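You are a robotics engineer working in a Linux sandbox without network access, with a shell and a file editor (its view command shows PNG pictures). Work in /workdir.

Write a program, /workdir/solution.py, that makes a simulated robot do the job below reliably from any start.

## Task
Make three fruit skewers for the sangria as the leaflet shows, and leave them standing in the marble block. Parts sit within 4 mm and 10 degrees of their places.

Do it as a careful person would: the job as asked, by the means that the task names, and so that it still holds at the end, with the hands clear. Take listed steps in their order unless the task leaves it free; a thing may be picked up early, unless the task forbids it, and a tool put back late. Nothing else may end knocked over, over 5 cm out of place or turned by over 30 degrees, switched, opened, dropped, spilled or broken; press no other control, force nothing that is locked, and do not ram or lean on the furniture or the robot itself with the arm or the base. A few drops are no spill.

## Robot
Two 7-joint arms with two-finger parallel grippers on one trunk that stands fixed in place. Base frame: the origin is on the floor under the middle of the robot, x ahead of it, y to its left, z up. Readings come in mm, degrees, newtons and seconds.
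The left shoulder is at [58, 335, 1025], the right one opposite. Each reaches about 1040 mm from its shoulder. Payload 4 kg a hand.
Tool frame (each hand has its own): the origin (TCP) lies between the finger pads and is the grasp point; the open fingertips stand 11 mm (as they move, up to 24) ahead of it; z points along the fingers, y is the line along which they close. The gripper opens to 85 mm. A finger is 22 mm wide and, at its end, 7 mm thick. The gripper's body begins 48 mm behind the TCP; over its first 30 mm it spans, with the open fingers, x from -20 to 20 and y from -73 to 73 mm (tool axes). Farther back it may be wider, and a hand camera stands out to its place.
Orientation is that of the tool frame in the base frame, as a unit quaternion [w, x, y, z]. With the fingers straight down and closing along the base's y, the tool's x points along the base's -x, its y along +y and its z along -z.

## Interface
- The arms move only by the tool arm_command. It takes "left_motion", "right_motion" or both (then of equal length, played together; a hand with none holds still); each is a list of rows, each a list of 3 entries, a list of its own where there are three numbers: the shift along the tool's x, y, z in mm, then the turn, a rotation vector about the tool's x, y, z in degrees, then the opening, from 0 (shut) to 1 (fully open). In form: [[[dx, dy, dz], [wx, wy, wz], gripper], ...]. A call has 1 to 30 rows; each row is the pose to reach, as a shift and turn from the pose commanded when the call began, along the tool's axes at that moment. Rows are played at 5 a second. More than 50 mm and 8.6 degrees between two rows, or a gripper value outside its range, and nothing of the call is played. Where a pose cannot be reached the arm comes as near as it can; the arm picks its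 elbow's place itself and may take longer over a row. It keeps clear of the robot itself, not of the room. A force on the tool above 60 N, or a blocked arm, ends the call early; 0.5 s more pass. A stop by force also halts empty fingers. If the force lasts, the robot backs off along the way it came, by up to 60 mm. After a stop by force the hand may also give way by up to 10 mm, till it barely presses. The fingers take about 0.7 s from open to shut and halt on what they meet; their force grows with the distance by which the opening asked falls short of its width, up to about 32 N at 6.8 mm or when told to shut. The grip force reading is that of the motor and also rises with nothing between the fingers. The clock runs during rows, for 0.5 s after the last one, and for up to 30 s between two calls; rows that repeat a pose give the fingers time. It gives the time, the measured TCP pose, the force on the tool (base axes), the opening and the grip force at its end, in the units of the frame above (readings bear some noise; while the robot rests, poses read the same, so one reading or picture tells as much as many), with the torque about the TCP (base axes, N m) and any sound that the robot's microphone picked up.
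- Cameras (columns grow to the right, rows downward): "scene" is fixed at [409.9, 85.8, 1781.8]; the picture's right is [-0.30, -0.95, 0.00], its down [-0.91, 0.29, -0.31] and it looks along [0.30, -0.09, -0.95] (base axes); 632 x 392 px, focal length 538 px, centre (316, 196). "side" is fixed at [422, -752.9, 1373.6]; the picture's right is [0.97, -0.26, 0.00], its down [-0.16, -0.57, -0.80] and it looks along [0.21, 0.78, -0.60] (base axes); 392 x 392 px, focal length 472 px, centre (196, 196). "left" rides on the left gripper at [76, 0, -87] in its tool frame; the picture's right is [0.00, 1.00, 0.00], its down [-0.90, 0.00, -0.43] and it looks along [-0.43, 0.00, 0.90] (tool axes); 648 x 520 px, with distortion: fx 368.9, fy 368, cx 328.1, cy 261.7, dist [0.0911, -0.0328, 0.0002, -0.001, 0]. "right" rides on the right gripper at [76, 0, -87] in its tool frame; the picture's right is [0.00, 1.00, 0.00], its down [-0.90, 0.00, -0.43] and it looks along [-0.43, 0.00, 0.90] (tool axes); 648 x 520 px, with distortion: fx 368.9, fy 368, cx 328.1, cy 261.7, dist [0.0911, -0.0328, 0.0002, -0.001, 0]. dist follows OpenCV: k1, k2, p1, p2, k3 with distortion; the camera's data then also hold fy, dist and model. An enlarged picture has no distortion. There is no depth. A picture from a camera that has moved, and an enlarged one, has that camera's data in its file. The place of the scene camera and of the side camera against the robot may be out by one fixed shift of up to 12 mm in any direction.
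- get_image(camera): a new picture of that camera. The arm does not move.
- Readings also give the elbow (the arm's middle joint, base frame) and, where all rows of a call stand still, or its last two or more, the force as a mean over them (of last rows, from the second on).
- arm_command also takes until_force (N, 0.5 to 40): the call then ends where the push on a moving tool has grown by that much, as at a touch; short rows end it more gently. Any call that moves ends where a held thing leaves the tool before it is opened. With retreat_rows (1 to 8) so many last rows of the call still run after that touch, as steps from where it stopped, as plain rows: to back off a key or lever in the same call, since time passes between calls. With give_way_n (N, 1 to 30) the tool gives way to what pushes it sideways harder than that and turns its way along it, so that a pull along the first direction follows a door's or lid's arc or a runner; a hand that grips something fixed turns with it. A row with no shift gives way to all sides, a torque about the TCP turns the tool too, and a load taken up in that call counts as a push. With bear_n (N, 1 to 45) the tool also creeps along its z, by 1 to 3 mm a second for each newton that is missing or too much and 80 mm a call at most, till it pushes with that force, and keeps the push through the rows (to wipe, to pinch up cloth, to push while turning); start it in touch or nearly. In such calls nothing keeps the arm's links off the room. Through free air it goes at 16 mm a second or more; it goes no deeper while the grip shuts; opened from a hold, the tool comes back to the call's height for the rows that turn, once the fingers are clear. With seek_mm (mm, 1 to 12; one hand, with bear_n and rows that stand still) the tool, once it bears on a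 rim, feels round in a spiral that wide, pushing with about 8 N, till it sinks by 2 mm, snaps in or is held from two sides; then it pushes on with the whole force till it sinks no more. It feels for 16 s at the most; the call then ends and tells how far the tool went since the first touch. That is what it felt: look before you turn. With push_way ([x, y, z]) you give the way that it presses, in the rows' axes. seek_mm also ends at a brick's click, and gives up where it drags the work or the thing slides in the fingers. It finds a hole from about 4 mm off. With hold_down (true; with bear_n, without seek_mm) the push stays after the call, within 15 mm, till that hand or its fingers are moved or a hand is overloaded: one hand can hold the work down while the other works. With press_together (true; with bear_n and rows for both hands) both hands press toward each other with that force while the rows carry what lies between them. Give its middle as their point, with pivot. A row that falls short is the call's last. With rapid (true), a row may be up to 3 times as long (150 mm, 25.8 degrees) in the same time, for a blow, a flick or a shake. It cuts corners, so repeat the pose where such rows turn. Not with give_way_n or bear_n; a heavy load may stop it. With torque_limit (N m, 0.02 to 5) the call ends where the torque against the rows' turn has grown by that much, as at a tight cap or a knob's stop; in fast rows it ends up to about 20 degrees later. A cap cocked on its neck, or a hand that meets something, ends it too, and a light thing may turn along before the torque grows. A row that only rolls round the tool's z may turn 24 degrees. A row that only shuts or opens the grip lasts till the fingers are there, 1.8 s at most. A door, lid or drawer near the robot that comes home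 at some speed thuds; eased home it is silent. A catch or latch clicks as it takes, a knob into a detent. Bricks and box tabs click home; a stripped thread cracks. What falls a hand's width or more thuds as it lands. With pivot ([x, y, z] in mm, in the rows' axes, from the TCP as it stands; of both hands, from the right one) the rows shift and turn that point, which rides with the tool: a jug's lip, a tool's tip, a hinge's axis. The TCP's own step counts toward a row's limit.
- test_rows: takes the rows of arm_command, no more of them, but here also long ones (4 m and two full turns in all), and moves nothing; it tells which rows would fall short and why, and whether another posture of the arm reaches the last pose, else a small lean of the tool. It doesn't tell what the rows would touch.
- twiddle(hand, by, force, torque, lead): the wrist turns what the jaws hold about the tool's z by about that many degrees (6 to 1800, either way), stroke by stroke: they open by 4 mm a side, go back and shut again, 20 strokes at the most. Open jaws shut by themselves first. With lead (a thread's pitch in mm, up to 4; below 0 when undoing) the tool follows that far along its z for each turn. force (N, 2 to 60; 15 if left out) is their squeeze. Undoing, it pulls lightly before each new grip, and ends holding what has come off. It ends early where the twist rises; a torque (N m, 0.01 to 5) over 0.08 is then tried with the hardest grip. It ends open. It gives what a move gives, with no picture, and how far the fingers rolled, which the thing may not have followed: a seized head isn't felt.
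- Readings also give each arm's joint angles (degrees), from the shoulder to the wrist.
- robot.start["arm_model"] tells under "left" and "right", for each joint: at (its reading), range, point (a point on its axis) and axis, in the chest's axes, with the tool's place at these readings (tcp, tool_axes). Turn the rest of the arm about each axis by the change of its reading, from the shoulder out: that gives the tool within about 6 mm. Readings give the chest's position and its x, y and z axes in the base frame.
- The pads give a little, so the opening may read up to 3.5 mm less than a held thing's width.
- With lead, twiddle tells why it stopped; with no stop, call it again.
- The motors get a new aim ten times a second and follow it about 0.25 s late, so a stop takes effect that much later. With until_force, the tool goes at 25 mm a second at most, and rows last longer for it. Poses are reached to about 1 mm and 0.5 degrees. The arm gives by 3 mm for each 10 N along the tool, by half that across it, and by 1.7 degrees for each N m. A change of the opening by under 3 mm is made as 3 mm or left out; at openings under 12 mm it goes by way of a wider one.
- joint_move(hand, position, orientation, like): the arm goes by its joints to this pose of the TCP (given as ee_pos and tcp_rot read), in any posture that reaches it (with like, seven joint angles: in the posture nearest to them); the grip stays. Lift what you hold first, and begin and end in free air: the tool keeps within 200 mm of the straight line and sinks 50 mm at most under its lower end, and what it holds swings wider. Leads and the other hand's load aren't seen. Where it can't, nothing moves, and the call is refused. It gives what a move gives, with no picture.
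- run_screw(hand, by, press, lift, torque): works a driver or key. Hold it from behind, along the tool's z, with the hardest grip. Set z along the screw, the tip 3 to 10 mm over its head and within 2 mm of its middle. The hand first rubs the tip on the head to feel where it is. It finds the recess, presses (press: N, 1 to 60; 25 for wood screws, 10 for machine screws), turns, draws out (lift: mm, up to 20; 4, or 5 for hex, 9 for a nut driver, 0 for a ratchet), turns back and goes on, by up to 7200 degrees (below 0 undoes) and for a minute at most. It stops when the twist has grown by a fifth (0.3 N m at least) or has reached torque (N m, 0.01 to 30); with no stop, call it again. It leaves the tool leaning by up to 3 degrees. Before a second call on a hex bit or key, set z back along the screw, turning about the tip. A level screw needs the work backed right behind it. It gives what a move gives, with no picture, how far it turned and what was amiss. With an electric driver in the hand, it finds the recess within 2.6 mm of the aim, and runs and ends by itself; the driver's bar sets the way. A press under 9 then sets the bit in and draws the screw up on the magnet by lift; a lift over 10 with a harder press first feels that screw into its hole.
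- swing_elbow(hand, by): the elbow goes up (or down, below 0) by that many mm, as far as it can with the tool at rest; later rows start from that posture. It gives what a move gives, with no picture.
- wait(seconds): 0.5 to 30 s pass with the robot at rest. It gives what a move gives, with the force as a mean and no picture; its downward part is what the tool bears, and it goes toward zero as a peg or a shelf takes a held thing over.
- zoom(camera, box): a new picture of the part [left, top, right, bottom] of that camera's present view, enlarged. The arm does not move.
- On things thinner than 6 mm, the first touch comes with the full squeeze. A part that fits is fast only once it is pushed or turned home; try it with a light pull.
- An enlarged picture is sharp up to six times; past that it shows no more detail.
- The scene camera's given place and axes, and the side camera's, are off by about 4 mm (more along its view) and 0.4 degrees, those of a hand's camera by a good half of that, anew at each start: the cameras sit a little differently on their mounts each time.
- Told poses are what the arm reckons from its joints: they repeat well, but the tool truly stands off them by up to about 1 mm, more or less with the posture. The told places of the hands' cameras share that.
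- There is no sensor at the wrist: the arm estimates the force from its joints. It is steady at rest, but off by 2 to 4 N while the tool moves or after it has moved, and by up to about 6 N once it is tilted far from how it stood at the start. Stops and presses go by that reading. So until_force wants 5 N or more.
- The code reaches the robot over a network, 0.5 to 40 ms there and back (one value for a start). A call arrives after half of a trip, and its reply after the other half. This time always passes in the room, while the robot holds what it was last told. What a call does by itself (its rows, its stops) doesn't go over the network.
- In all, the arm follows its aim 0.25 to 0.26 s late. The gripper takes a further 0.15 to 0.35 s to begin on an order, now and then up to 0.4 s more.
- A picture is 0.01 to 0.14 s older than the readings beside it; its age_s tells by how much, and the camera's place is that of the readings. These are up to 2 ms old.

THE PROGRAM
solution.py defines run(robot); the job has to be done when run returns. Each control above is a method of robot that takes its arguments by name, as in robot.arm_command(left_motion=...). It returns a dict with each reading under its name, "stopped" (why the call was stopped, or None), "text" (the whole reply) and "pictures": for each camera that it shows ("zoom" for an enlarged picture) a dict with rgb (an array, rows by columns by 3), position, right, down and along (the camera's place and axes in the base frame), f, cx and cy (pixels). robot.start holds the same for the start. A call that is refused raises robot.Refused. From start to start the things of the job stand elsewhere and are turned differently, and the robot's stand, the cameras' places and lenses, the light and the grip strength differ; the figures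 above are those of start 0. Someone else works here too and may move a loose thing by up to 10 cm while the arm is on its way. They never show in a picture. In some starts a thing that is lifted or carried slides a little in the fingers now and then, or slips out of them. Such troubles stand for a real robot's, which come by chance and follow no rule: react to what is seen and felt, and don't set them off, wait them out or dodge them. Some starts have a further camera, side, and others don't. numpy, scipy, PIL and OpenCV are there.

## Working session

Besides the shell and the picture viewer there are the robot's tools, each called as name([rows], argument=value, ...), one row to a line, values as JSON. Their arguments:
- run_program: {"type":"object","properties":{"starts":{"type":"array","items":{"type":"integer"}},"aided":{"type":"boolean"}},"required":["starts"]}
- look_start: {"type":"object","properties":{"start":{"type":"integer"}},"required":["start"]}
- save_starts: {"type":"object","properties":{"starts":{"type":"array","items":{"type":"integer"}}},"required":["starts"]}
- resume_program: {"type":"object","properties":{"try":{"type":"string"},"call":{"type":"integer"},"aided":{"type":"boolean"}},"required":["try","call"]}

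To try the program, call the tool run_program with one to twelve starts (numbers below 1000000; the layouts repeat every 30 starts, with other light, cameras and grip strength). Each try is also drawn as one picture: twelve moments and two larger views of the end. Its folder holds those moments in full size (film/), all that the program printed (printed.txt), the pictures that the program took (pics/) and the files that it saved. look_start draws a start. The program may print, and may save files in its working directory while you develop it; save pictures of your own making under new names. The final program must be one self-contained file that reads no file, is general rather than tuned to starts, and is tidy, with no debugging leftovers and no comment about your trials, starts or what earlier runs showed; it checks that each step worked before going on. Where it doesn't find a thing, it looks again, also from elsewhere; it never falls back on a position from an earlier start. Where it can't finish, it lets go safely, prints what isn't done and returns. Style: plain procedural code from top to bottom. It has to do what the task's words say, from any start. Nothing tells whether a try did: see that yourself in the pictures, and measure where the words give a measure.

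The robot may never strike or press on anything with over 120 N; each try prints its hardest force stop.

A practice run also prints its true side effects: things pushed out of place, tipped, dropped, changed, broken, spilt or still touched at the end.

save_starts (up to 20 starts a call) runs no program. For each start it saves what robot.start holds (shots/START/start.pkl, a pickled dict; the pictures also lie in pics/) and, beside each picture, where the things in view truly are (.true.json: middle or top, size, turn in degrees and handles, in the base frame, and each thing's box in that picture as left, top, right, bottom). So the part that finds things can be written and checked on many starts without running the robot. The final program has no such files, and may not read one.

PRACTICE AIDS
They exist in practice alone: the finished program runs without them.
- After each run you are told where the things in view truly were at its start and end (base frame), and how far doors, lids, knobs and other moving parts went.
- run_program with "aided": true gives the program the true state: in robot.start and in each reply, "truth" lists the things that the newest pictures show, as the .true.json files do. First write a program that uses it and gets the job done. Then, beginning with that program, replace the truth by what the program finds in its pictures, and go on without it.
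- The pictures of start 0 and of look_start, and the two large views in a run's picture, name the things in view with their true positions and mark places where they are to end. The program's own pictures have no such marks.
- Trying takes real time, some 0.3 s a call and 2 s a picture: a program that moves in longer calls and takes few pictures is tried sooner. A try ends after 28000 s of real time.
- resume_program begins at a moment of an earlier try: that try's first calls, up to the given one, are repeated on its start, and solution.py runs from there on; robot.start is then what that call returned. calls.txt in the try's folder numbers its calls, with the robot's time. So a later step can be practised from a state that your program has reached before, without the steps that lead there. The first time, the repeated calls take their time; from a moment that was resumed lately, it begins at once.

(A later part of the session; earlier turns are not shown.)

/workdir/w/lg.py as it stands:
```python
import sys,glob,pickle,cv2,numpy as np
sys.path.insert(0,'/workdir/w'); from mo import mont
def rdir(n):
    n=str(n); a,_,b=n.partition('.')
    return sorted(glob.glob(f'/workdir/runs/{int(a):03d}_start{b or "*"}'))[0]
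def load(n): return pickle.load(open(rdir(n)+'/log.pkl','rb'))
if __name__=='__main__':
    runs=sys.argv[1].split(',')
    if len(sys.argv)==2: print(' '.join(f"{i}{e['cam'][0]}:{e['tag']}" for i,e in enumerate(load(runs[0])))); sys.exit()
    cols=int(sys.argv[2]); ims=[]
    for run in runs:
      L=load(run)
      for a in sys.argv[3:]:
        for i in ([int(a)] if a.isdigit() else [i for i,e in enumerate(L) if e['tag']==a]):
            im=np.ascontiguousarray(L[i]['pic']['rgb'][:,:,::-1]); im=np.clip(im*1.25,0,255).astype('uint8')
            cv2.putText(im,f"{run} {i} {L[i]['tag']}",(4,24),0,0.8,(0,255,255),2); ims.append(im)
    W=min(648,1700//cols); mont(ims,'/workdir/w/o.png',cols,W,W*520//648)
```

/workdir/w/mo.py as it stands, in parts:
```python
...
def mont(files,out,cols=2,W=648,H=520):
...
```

View /workdir/w/o.png

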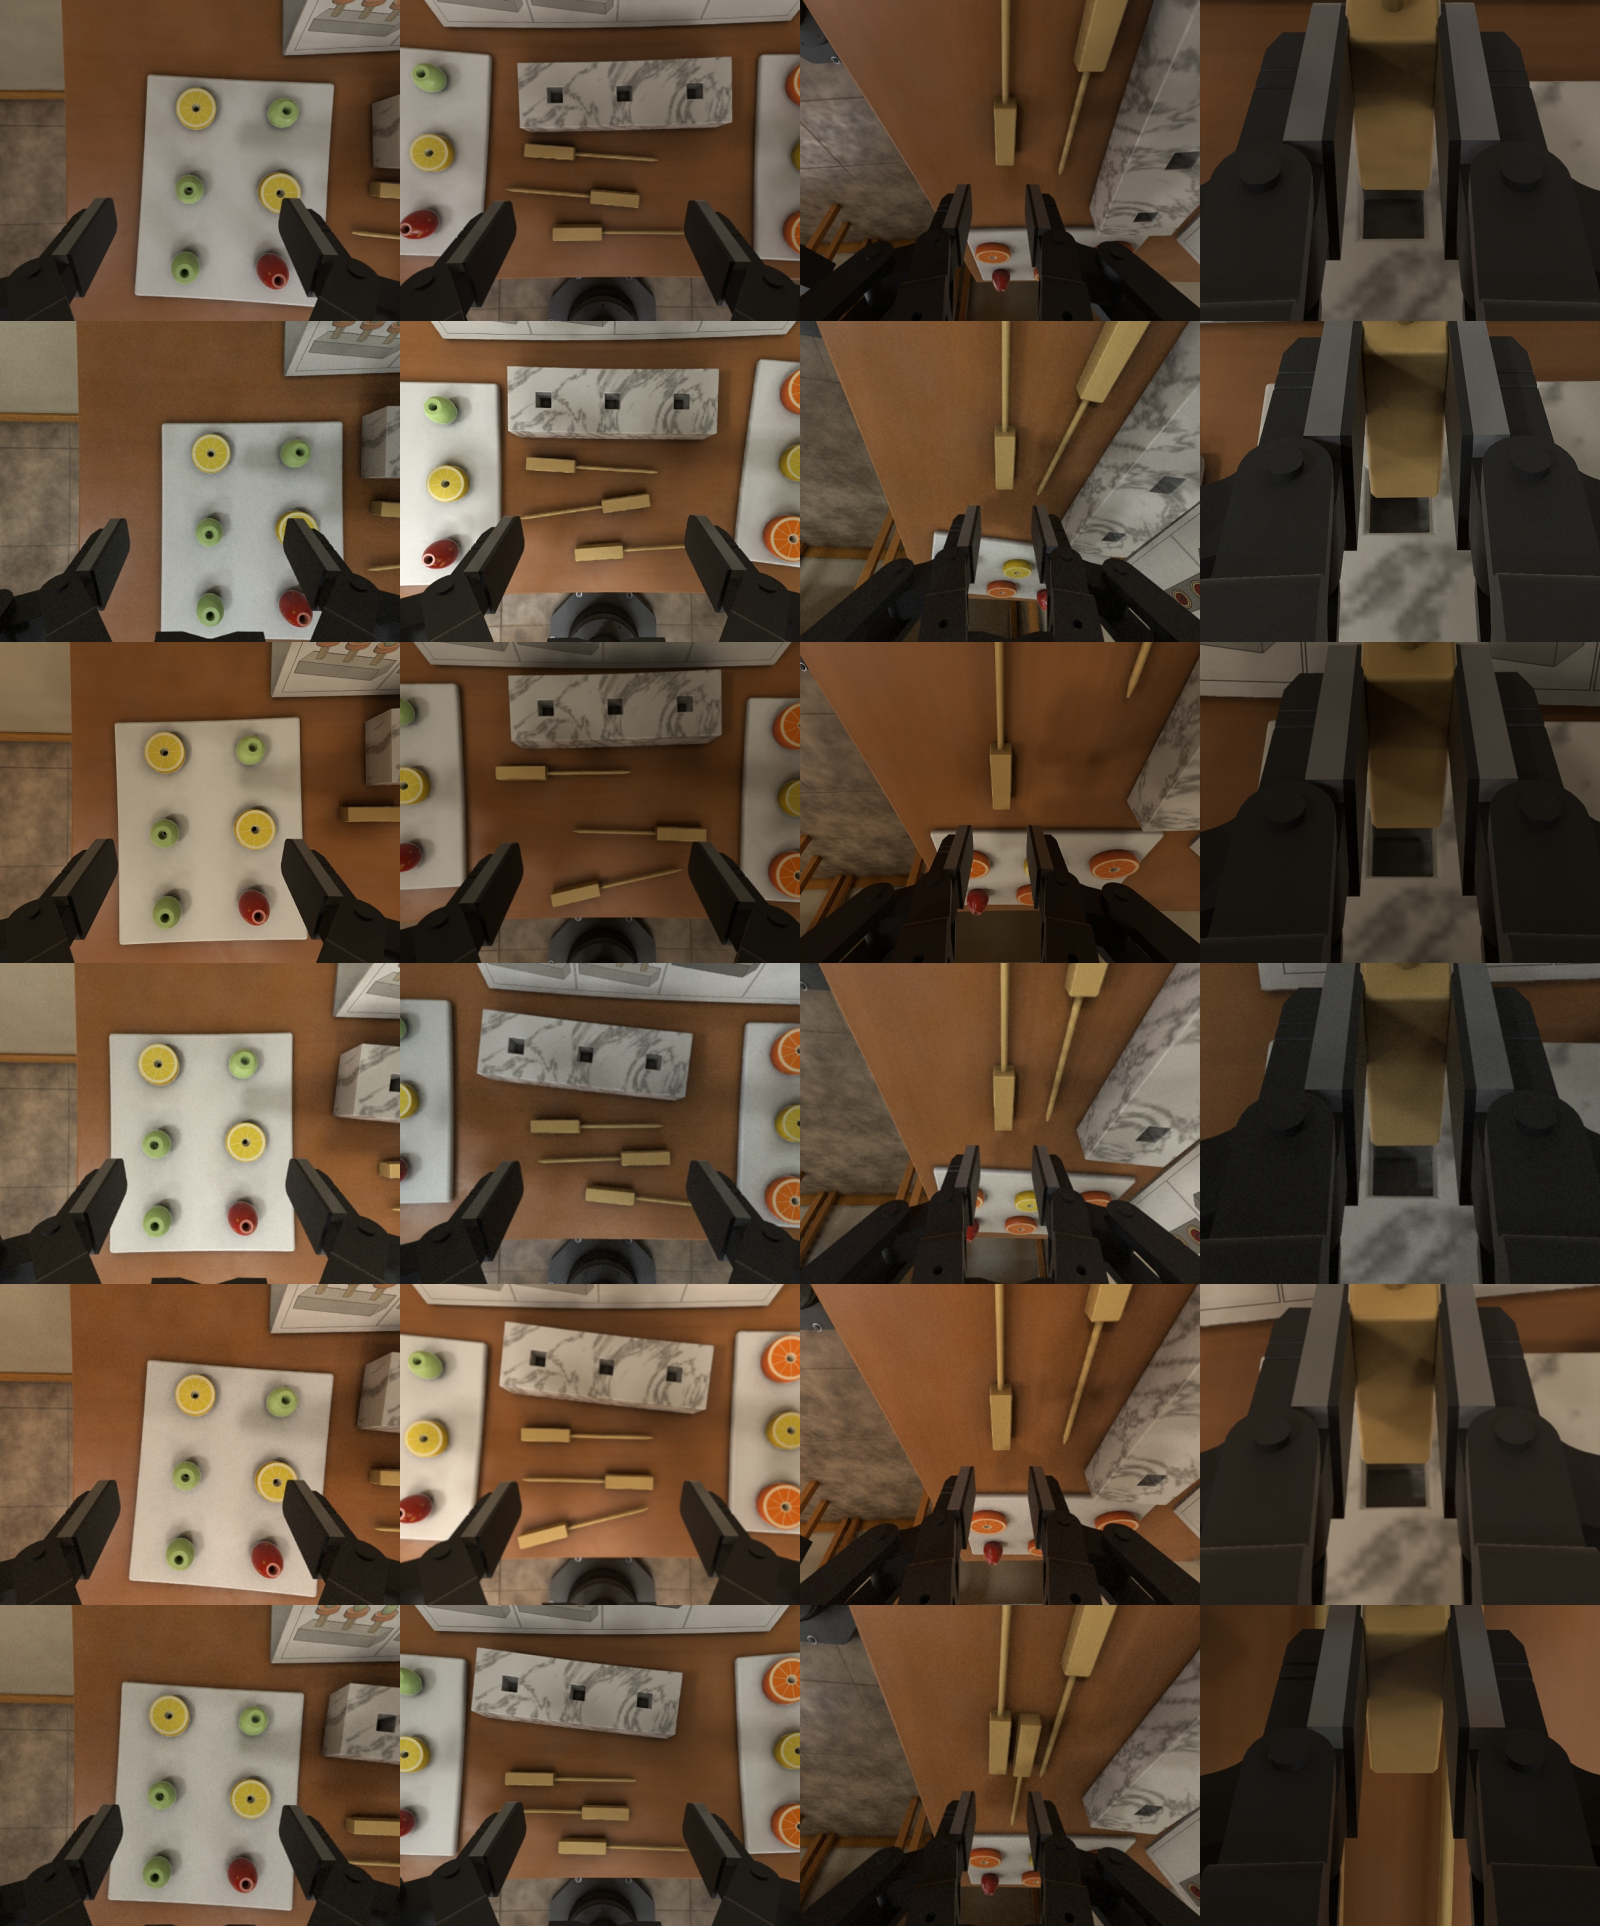

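```bash
cd /workdir; cat > w/col.py <<'E'
import sys; sys.path.insert(0,'w')
from lg import *
np.set_printoptions(suppress=True,linewidth=200,precision=2)
def project(pic,X):
    d=np.asarray(X,float)-pic['position']
    z=d@pic['along']; x=d@pic['right']/z; y=d@pic['down']/z
    if pic.get('dist') is not None:
        k1,k2,p1,p2,k3=pic['dist']; r2=x*x+y*y; g=1+k1*r2+k2*r2**2+k3*r2**3
        x,y=x*g+2*p1*x*y+p2*(r2+2*x*x), y*g+p1*(r2+2*y*y)+2*p2*x*y
    return np.stack([pic['cx']+pic['f']*x,pic['cy']+pic.get('fy',pic['f'])*y],-1)
def samp(pic,X):
    uv=project(pic,X).reshape(-1,2); H,W=pic['rgb'].shape[:2]
    ok=(uv[:,0]>2)&(uv[:,0]<W-3)&(uv[:,1]>2)&(uv[:,1]<300)
    if ok.mean()<.9: return None
    uv=np.round(uv[ok]).astype(int)
    return np.median(pic['rgb'][uv[:,1],uv[:,0]].astype(float),0)
def ring(c,r,z): 
    a=np.linspace(0,6.28,40); return np.c_[c[0]+r*np.cos(a),c[1]+r*np.sin(a),0*a+z]
if __name__=='__main__':
  out={}
  for s in range(1,7):
    L=load(f'7.{s}'); T=L[7]['truth']
    for h in('left','right'):
        E=[e for e in L if e['cam']==h and e['tag'] in('survey','fingers','middle')]
        p=E[0]['pic']
        wh=np.median([w for w in [samp(p,ring(t['centre'],36,749)) for t in T if 'wheel' in t['name'] or 'melon' in t['name']] if w is not None],0)
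        print(s,h,wh,wh/wh[1],{k:p[k] for k in p if k in('f','fy','cx','cy','dist')})
        for e in E:
            p=e['pic']
            for t in T:
                c=np.array(t['centre']); n=t['name'].split()[-2 if 'straw' not in t['name'] else -1]
                S={}
                if n=='orange': S={'orange':ring(c,14,761),'opith':ring(c,24,761),'board':ring(c,36,749)}
                if n=='lemon': S={'lemon':ring(c,12,761),'lpith':ring(c,19.5,761),'board':ring(c,36,749)}
                if n=='melon': S={'melon':ring(c,8,774),'mside':ring(c,12,768)}
                if n=='strawberry': S={'straw':ring(c,13,762)}
                if n=='bamboo':
                    d=np.array([np.cos(np.radians(t['yaw'])),np.sin(np.radians(t['yaw'])),0])
                    S={'bamboo':c+np.linspace(30,75,20)[:,None]*d+[0,0,8],'table':c+np.linspace(-50,0,20)[:,None]*d+[-18,0,-8]}
                if n=='marble': S={'marble':ring(c,25,778)}
                for k,X in S.items():
                    v=samp(p,X)
                    if v is not None: out.setdefault(k,[]).append(v/wh)
  for k,v in out.items():
    v=np.array(v); hsv=cv2.cvtColor(v[None].astype('float32'),cv2.COLOR_RGB2HSV)[0]
    print(k,len(v),'H',np.percentile((hsv[:,0]+90)%360-90,[0,5,50,95,100]),'S',np.percentile(hsv[:,1],[0,5,50,95,100]),'V',np.percentile(hsv[:,2],[0,5,50,95,100]))
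E
python3 w/col.py
```

```text
1 left [143. 137. 128.] [1.04 1.   0.93] {'f': 368.9, 'cx': 328.1, 'cy': 261.7, 'fy': 368.0, 'dist': array([ 0.09, -0.03,  0.  , -0.  ,  0.  ])}
1 right [126.5 115.5 105. ] [1.1  1.   0.91] {'f': 368.9, 'cx': 328.1, 'cy': 261.7, 'fy': 368.0, 'dist': array([ 0.09, -0.03,  0.  , -0.  ,  0.  ])}
2 left [153.25 155.   147.25] [0.99 1.   0.95] {'f': 368.9, 'cx': 328.1, 'cy': 261.7, 'fy': 368.0, 'dist': array([ 0.09, -0.03,  0.  , -0.  ,  0.  ])}
2 right [162. 156. 146.] [1.04 1.   0.94] {'f': 368.9, 'cx': 328.1, 'cy': 261.7, 'fy': 368.0, 'dist': array([ 0.09, -0.03,  0.  , -0.  ,  0.  ])}
3 left [146.5 132.5 112. ] [1.11 1.   0.85] {'f': 368.9, 'cx': 328.1, 'cy': 261.7, 'fy': 368.0, 'dist': array([ 0.09, -0.03,  0.  , -0.  ,  0.  ])}
3 right [109.    98.5   84.25] [1.11 1.   0.86] {'f': 368.9, 'cx': 328.1, 'cy': 261.7, 'fy': 368.0, 'dist': array([ 0.09, -0.03,  0.  , -0.  ,  0.  ])}
4 left [185.  181.  165.5] [1.02 1.   0.91] {'f': 368.9, 'cx': 328.1, 'cy': 261.7, 'fy': 368.0, 'dist': array([ 0.09, -0.03,  0.  , -0.  ,  0.  ])}
4 right [134.5 131.5 126.5] [1.02 1.   0.96] {'f': 368.9, 'cx': 328.1, 'cy': 261.7, 'fy': 368.0, 'dist': array([ 0.09, -0.03,  0.  , -0.  ,  0.  ])}
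5 left [190.  174.5 153. ] [1.09 1.   0.88] {'f': 368.9, 'cx': 328.1, 'cy': 261.7, 'fy': 368.0, 'dist': array([ 0.09, -0.03,  0.  , -0.  ,  0.  ])}
5 right [163.75 148.25 130.  ] [1.1  1.   0.88] {'f': 368.9, 'cx': 328.1, 'cy': 261.7, 'fy': 368.0, 'dist': array([ 0.09, -0.03,  0.  , -0.  ,  0.  ])}
6 left [159.  153.5 141. ] [1.04 1.   0.92] {'f': 368.9, 'cx': 328.1, 'cy': 261.7, 'fy': 368.0, 'dist': array([ 0.09, -0.03,  0.  , -0.  ,  0.  ])}
6 right [147.25 140.25 128.5 ] [1.05 1.   0.92] {'f': 368.9, 'cx': 328.1, 'cy': 261.7, 'fy': 368.0, 'dist': array([ 0.09, -0.03,  0.  , -0.  ,  0.  ])}
bamboo 31 H [36.75 37.3  39.29 41.46 41.6 ] S [0.45 0.46 0.48 0.51 0.52] V [0.73 0.79 0.9  1.01 1.12]
melon 37 H [ 26.56  78.46  81.81 199.47 205.64] S [0.01 0.02 0.35 0.38 0.58] V [0.53 0.86 0.95 1.26 1.27]
mside 35 H [ 25.78  27.47  80.83  90.83 166.34] S [0.03 0.09 0.34 0.53 0.61] V [0.68 0.71 0.9  1.12 1.26]
lemon 31 H [30.03 49.26 51.   53.63 53.91] S [0.41 0.57 0.66 0.7  0.71] V [0.55 0.94 1.07 1.22 1.26]
lpith 30 H [41.34 42.69 48.97 54.37 54.85] S [0.22 0.25 0.4  0.64 0.65] V [0.93 0.96 1.07 1.27 1.36]
board 50 H [-66.62 -26.15  53.81 216.88 235.19] S [0.   0.   0.02 0.03 0.04] V [0.86 0.94 1.   1.12 1.32]
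table 28 H [24.21 24.56 26.61 28.24 28.72] S [0.46 0.48 0.6  0.66 0.68] V [0.48 0.55 0.65 0.84 0.86]
straw 27 H [ 2.49  3.74  6.25 35.76 96.33] S [0.01 0.23 0.66 0.74 0.79] V [0.44 0.63 0.72 0.84 1.03]
orange 25 H [24.87 25.05 25.61 26.98 27.2 ] S [0.64 0.8  0.84 0.9  0.94] V [0.57 1.01 1.11 1.23 1.31]
marble 13 H [ 17.3   22.15  42.58 122.36 153.29] S [0.01 0.02 0.03 0.06 0.06] V [0.79 0.82 0.94 1.06 1.11]
opith 24 H [20.14 21.23 31.93 36.04 38.03] S [0.29 0.3  0.37 0.62 0.65] V [1.06 1.1  1.17 1.28 1.32]
```

```bash
cd /workdir; cat > w/fg.py <<'E'
import sys; sys.path.insert(0,'w')
from col import *
from scipy.spatial.transform import Rotation as Rot
def tool(e,h=None):
    h=h or e['cam']; r=e['last']; q=r[h+'_tcp_rot']
    return np.array(r[h+'_ee_pos'],float),Rot.from_quat([q[1],q[2],q[3],q[0]]).as_matrix()
if __name__=='__main__':
  ims=[]
  for s in range(1,7):
    L=load(f'7.{s}')
    for e in L:
        if e['tag']=='fingersz':
            p=e['pic']; t,R=tool(e)
            print(s,e['cam'],R.T@(p['position']-t),R.T@p['along']*100,R.T@p['right']*100,e['last'][e['cam']+'_opening'],p['rgb'].shape,p['f'],p['cx'],p['cy'])
            im=np.ascontiguousarray(p['rgb'][:,:,::-1]); im=np.clip(im*1.6,0,255).astype('uint8')
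            w=e['last'][e['cam']+'_opening']/2
            for sg in(1,-1):
                X=np.array([[11,sg*(w+6.5),11],[11,sg*w,11],[-11,sg*w,11],[-11,sg*w,-26.5],[11,sg*w,-26.5],[11,sg*w,11]])
                for u in project(p,X@R.T+t): cv2.circle(im,tuple(np.round(u*16).astype(int)),24,(0,0,255),-1,cv2.LINE_AA,4)
            ims.append(im)
  mont(ims,'w/o.png',2,*ims[0].shape[1::-1])
E
python3 w/fg.py
```

```text
1 left [ 76.06   0.71 -86.56] [-43.12  -0.21  90.23] [ -0.31 100.     0.09] 85.3 (520, 648, 3) 617.4 323.6 114.8
1 right [ 76.86  -0.2  -86.85] [-43.07  -0.09  90.25] [ -0.22 100.    -0.01] 85.3 (520, 648, 3) 617.4 323.6 114.8
2 left [ 75.37  -0.7  -86.94] [-43.06   0.11  90.26] [  0.16 100.    -0.05] 85.3 (520, 648, 3) 617.4 323.6 114.8
2 right [ 75.07   0.11 -87.9 ] [-42.97   0.1   90.3 ] [  0.16 100.    -0.04] 85.3 (520, 648, 3) 617.4 323.6 114.8
3 left [ 76.42  -0.29 -86.39] [-43.13  -0.09  90.22] [ -0.08 100.     0.07] 85.2 (520, 648, 3) 617.4 323.6 114.8
3 right [ 75.52  -1.18 -87.05] [-43.15  -0.02  90.21] [  0.21 100.     0.12] 85.2 (520, 648, 3) 617.4 323.6 114.8
4 left [ 76.29   1.   -86.34] [-43.08  -0.25  90.24] [  0.02 100.     0.29] 85.3 (520, 648, 3) 617.4 323.6 114.8
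4 right [ 76.73   0.02 -86.8 ] [-42.95  -0.18  90.31] [ -0.08 100.     0.16] 85.3 (520, 648, 3) 617.4 323.6 114.8
5 left [ 75.27  -0.9  -86.69] [-43.09   0.02  90.24] [ -0.01 100.    -0.03] 85.1 (520, 648, 3) 617.4 323.6 114.8
5 right [ 75.32   0.1  -87.52] [-43.15  -0.07  90.21] [ -0.13 100.     0.02] 85.1 (520, 648, 3) 617.4 323.6 114.8
6 left [ 76.01   0.51 -86.92] [-43.12  -0.17  90.23] [ -0.18 100.     0.1 ] 85.0 (520, 648, 3) 617.4 323.6 114.8
6 right [ 76.36   0.1  -86.97] [-43.    -0.12  90.28] [ -0.06 100.     0.1 ] 85.0 (520, 648, 3) 617.4 323.6 114.8
```

View /workdir/w/o.png

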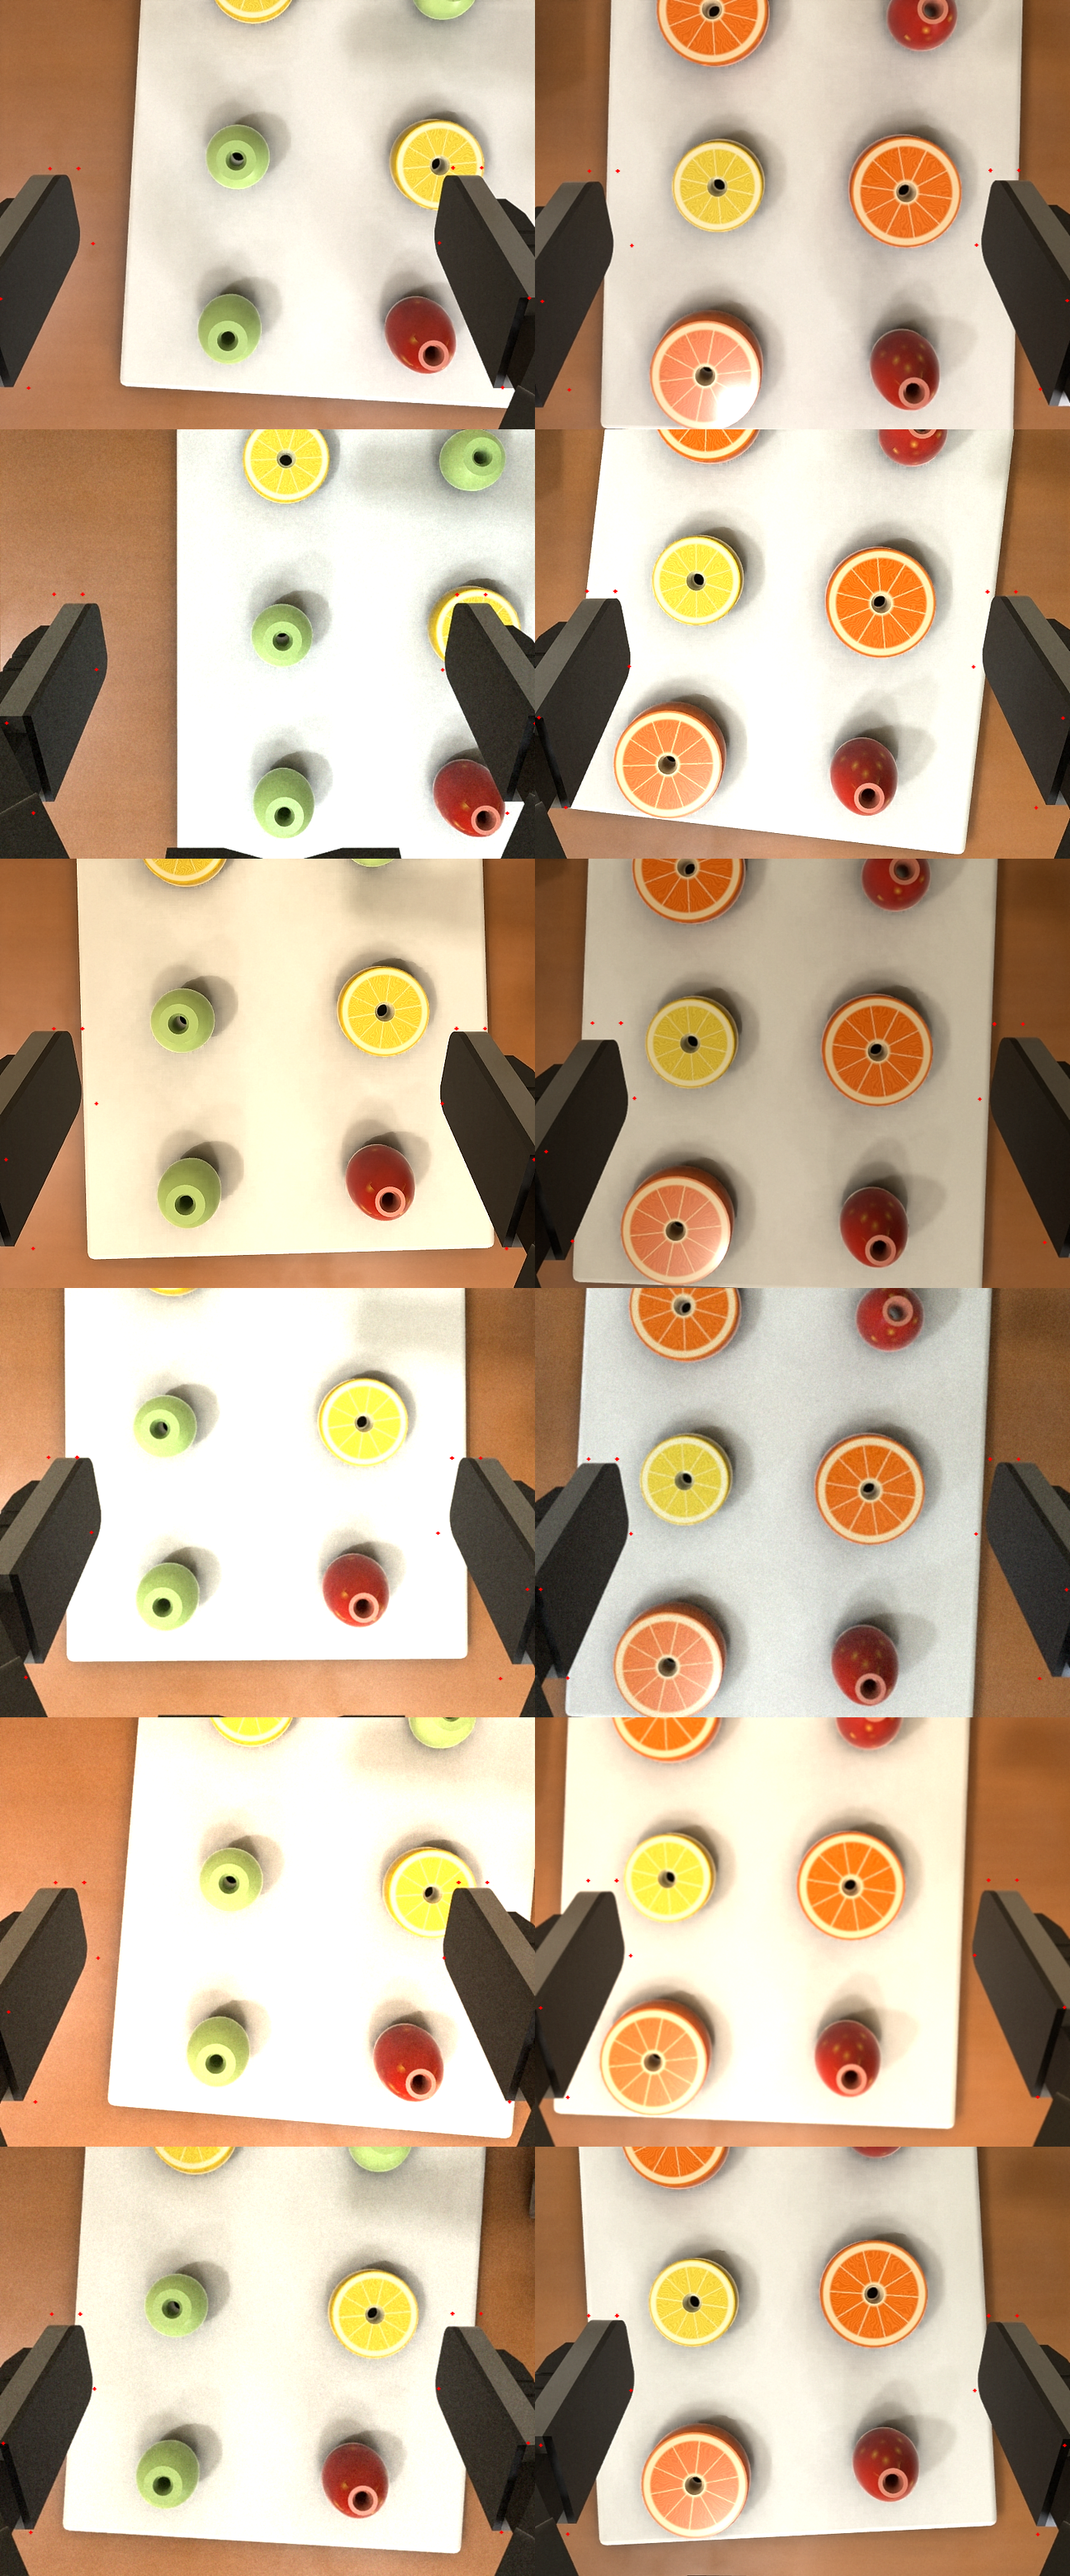

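```bash
cd /workdir; cat > w/core.py <<'E'
import cv2
import numpy as np
from scipy.ndimage import gaussian_filter1d
from scipy.spatial.transform import Rotation

UP = np.array([0.0, 0.0, 1.0])

def heading(yaw):
    return np.array([np.cos(np.radians(yaw)), np.sin(np.radians(yaw)), 0.0])

def project(pic, points):
    offset = np.asarray(points, float) - pic["position"]
    depth = np.maximum(offset @ pic["along"], 1.0)
    x, y = offset @ pic["right"] / depth, offset @ pic["down"] / depth
    if pic.get("dist") is not None:
        k1, k2, p1, p2, k3 = pic["dist"]
        r2 = np.minimum(x * x + y * y, 2.0)
        gain = 1 + r2 * (k1 + r2 * (k2 + r2 * k3))
        x, y = (x * gain + 2 * p1 * x * y + p2 * (r2 + 2 * x * x),
                y * gain + 2 * p2 * x * y + p1 * (r2 + 2 * y * y))
    return np.stack([pic["cx"] + pic["f"] * x, pic["cy"] + pic.get("fy", pic["f"]) * y], -1)

def sample(image, pixels):
    flat = pixels.reshape(len(pixels), -1, 2).astype(np.float32)
    values = cv2.remap(image, flat, None, cv2.INTER_LINEAR, borderMode=cv2.BORDER_REPLICATE)
    return values.reshape(pixels.shape[:-1] + image.shape[2:])

def pieces(corners, length):
    corners = np.asarray(corners, float)
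    parts = []
    for a, b in zip(corners, corners[1:]):
        points = np.linspace(a, b, max(1, round(np.linalg.norm(b - a) / length)) + 1)
        parts.append(np.stack([points[:-1], points[1:]], 1))
    return np.concatenate(parts)

def fit_edges(pic, image, model, start, span, strong=0.3):
    best, span = np.array(start, float), np.array(span, float)
    blur = max(1.0, pic["f"] / 700)
    steps = np.stack(np.meshgrid(*[np.linspace(-1, 1, 11)] * len(best)), -1).reshape(-1, len(best))
    for _ in range(5):
        ends = project(pic, model(best))
        along = ends[:, 1] - ends[:, 0]
        normal = along[:, ::-1] * [1, -1] / np.linalg.norm(along, axis=1, keepdims=True)
        rates = np.array([((project(pic, model(best + 0.01 * e)) - ends).mean(1) * normal).sum(1) / 0.01
                          for e in np.eye(len(best))])
        shifts = (steps * span) @ rates
        offsets = np.arange(-np.abs(shifts).max() - 4 * blur, np.abs(shifts).max() + 4 * blur, 0.25)
        lines = ends[:, :1] + np.linspace(0.05, 0.95, 10)[:, None] * along[:, None]
        profile = sample(image, lines[:, None] + offsets[:, None, None] * normal[:, None, None]).mean(2)
        slope = gaussian_filter1d(profile, 4 * blur, axis=1, order=1) * 10 * blur
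        vote = np.tanh((np.linalg.norm(slope, axis=2) if slope.ndim == 3 else np.maximum(slope, 0)) / strong)
        slack = np.abs(span @ np.abs(rates)) / 20
        score = sum(np.interp(shift, offsets, gaussian_filter1d(v, 4 * s + 0.01))
                    for shift, v, s in zip(shifts.T, vote, slack))
        best += steps[np.argmax(score - 1e-3 * (steps ** 2).sum(1))] * span
        span *= 0.35
    return best, score.max() / len(vote)
E
cat > w/t1.py <<'E'
import sys; sys.path.insert(0,'w')
from lg import *
from core import *
np.set_printoptions(suppress=True,linewidth=200,precision=2)
def toolof(p):
    a=np.radians(25.5); C=np.array([[0,1,0],[-np.cos(a),0,-np.sin(a)],[-np.sin(a),0,np.cos(a)]]).T
    R=np.column_stack([p['right'],p['down'],p['along']])@C.T
    return p['position']-R@[76,0,-87],R
def draw(im,pic,seg,col=(0,0,255)):
    for a,b in project(pic,seg):
        cv2.line(im,tuple(np.round(a*16).astype(int)),tuple(np.round(b*16).astype(int)),col,1,cv2.LINE_AA,4)
def fingers(w,P=(0,0,0,0)):
    a,b,c,d=P
    half=np.concatenate([pieces([[11,w+6.5+a,-8],[11,w+6.5+a,4]],6),pieces([[9+b,w+6,11],[9+b,w+1,11]],2.5),
        pieces([[6,w+c,11],[-6,w+c,11]],6),pieces([[-11,w+d,2],[-11,w+d,-22]],8)])
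    return np.concatenate([half,half[:,::-1]*[1,-1,1]])[:,::-1]
if __name__=='__main__':
  ims=[];D=[]
  for s in range(1,7):
    L=load(f'7.{s}')
    for e in L:
        if e['tag'] in('fingersz',):
            p=e['pic']; t,R=toolof(p); w=e['last'][e['cam']+'_opening']/2
            img=np.log(p['rgb'][:,:,0].astype('float32')+8)
            m=lambda d:(fingers(w)-d)@R.T+t
            d,q=fit_edges(p,img,m,[0,0,0],[7,7,9])
            P,q2=fit_edges(p,img,lambda P:(fingers(w,P)-d)@R.T+t,[0,0,0,0],[1.5]*4)
            print(s,e['cam'],d,round(q,2),P,round(q2,2)); D.append(d)
            im=np.ascontiguousarray(p['rgb'][:,:,::-1]); im=np.clip(im*1.6,0,255).astype('uint8'); draw(im,p,m(d)); ims.append(np.hstack([im[180:480,:150],im[180:480,-150:]]))
  print(np.mean(D,0),np.std(D,0))
  mont(ims,'w/o.png',4,400,400)
E
python3 w/t1.py
```

```text
1 left [-1.04  2.5   1.61] 0.84 [ 0.03 -0.07 -0.18  0.09] 0.84
1 right [-2.37  1.14  5.95] 0.77 [ 0.03 -0.07 -0.17  0.11] 0.78
2 left [ 2.29 -2.17 -3.66] 0.85 [ 0.05 -0.07 -0.15  0.06] 0.86
2 right [-1.92 -0.98  0.09] 0.77 [ 0.07 -0.07 -0.13  0.1 ] 0.79
3 left [-2.43  1.59  2.64] 0.83 [ 0.09 -0.11 -0.17  0.08] 0.83
3 right [-1.47 -1.59  4.22] 0.73 [ 0.06 -0.07 -0.16  0.2 ] 0.77
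4 left [-0.87 -1.91 -0.6 ] 0.83 [ 0.   -0.04 -0.16  0.06] 0.83
4 right [-1.59 -1.17  2.23] 0.76 [ 0.04 -0.15 -0.14  0.19] 0.78
5 left [ 1.51  2.82 -3.68] 0.55 [ 0.    0.05  0.17 -0.13] 0.55
5 right [-0.09  0.95 -0.32] 0.78 [-0.04 -0.11 -0.14  0.19] 0.8
6 left [ 2.04  0.91 -1.12] 0.81 [-0.   -0.   -0.13  0.13] 0.81
6 right [ 0.93 -0.78 -1.39] 0.76 [ 0.   -0.07 -0.11  0.1 ] 0.78
[-0.42  0.11  0.5 ] [1.64 1.67 2.82]
```

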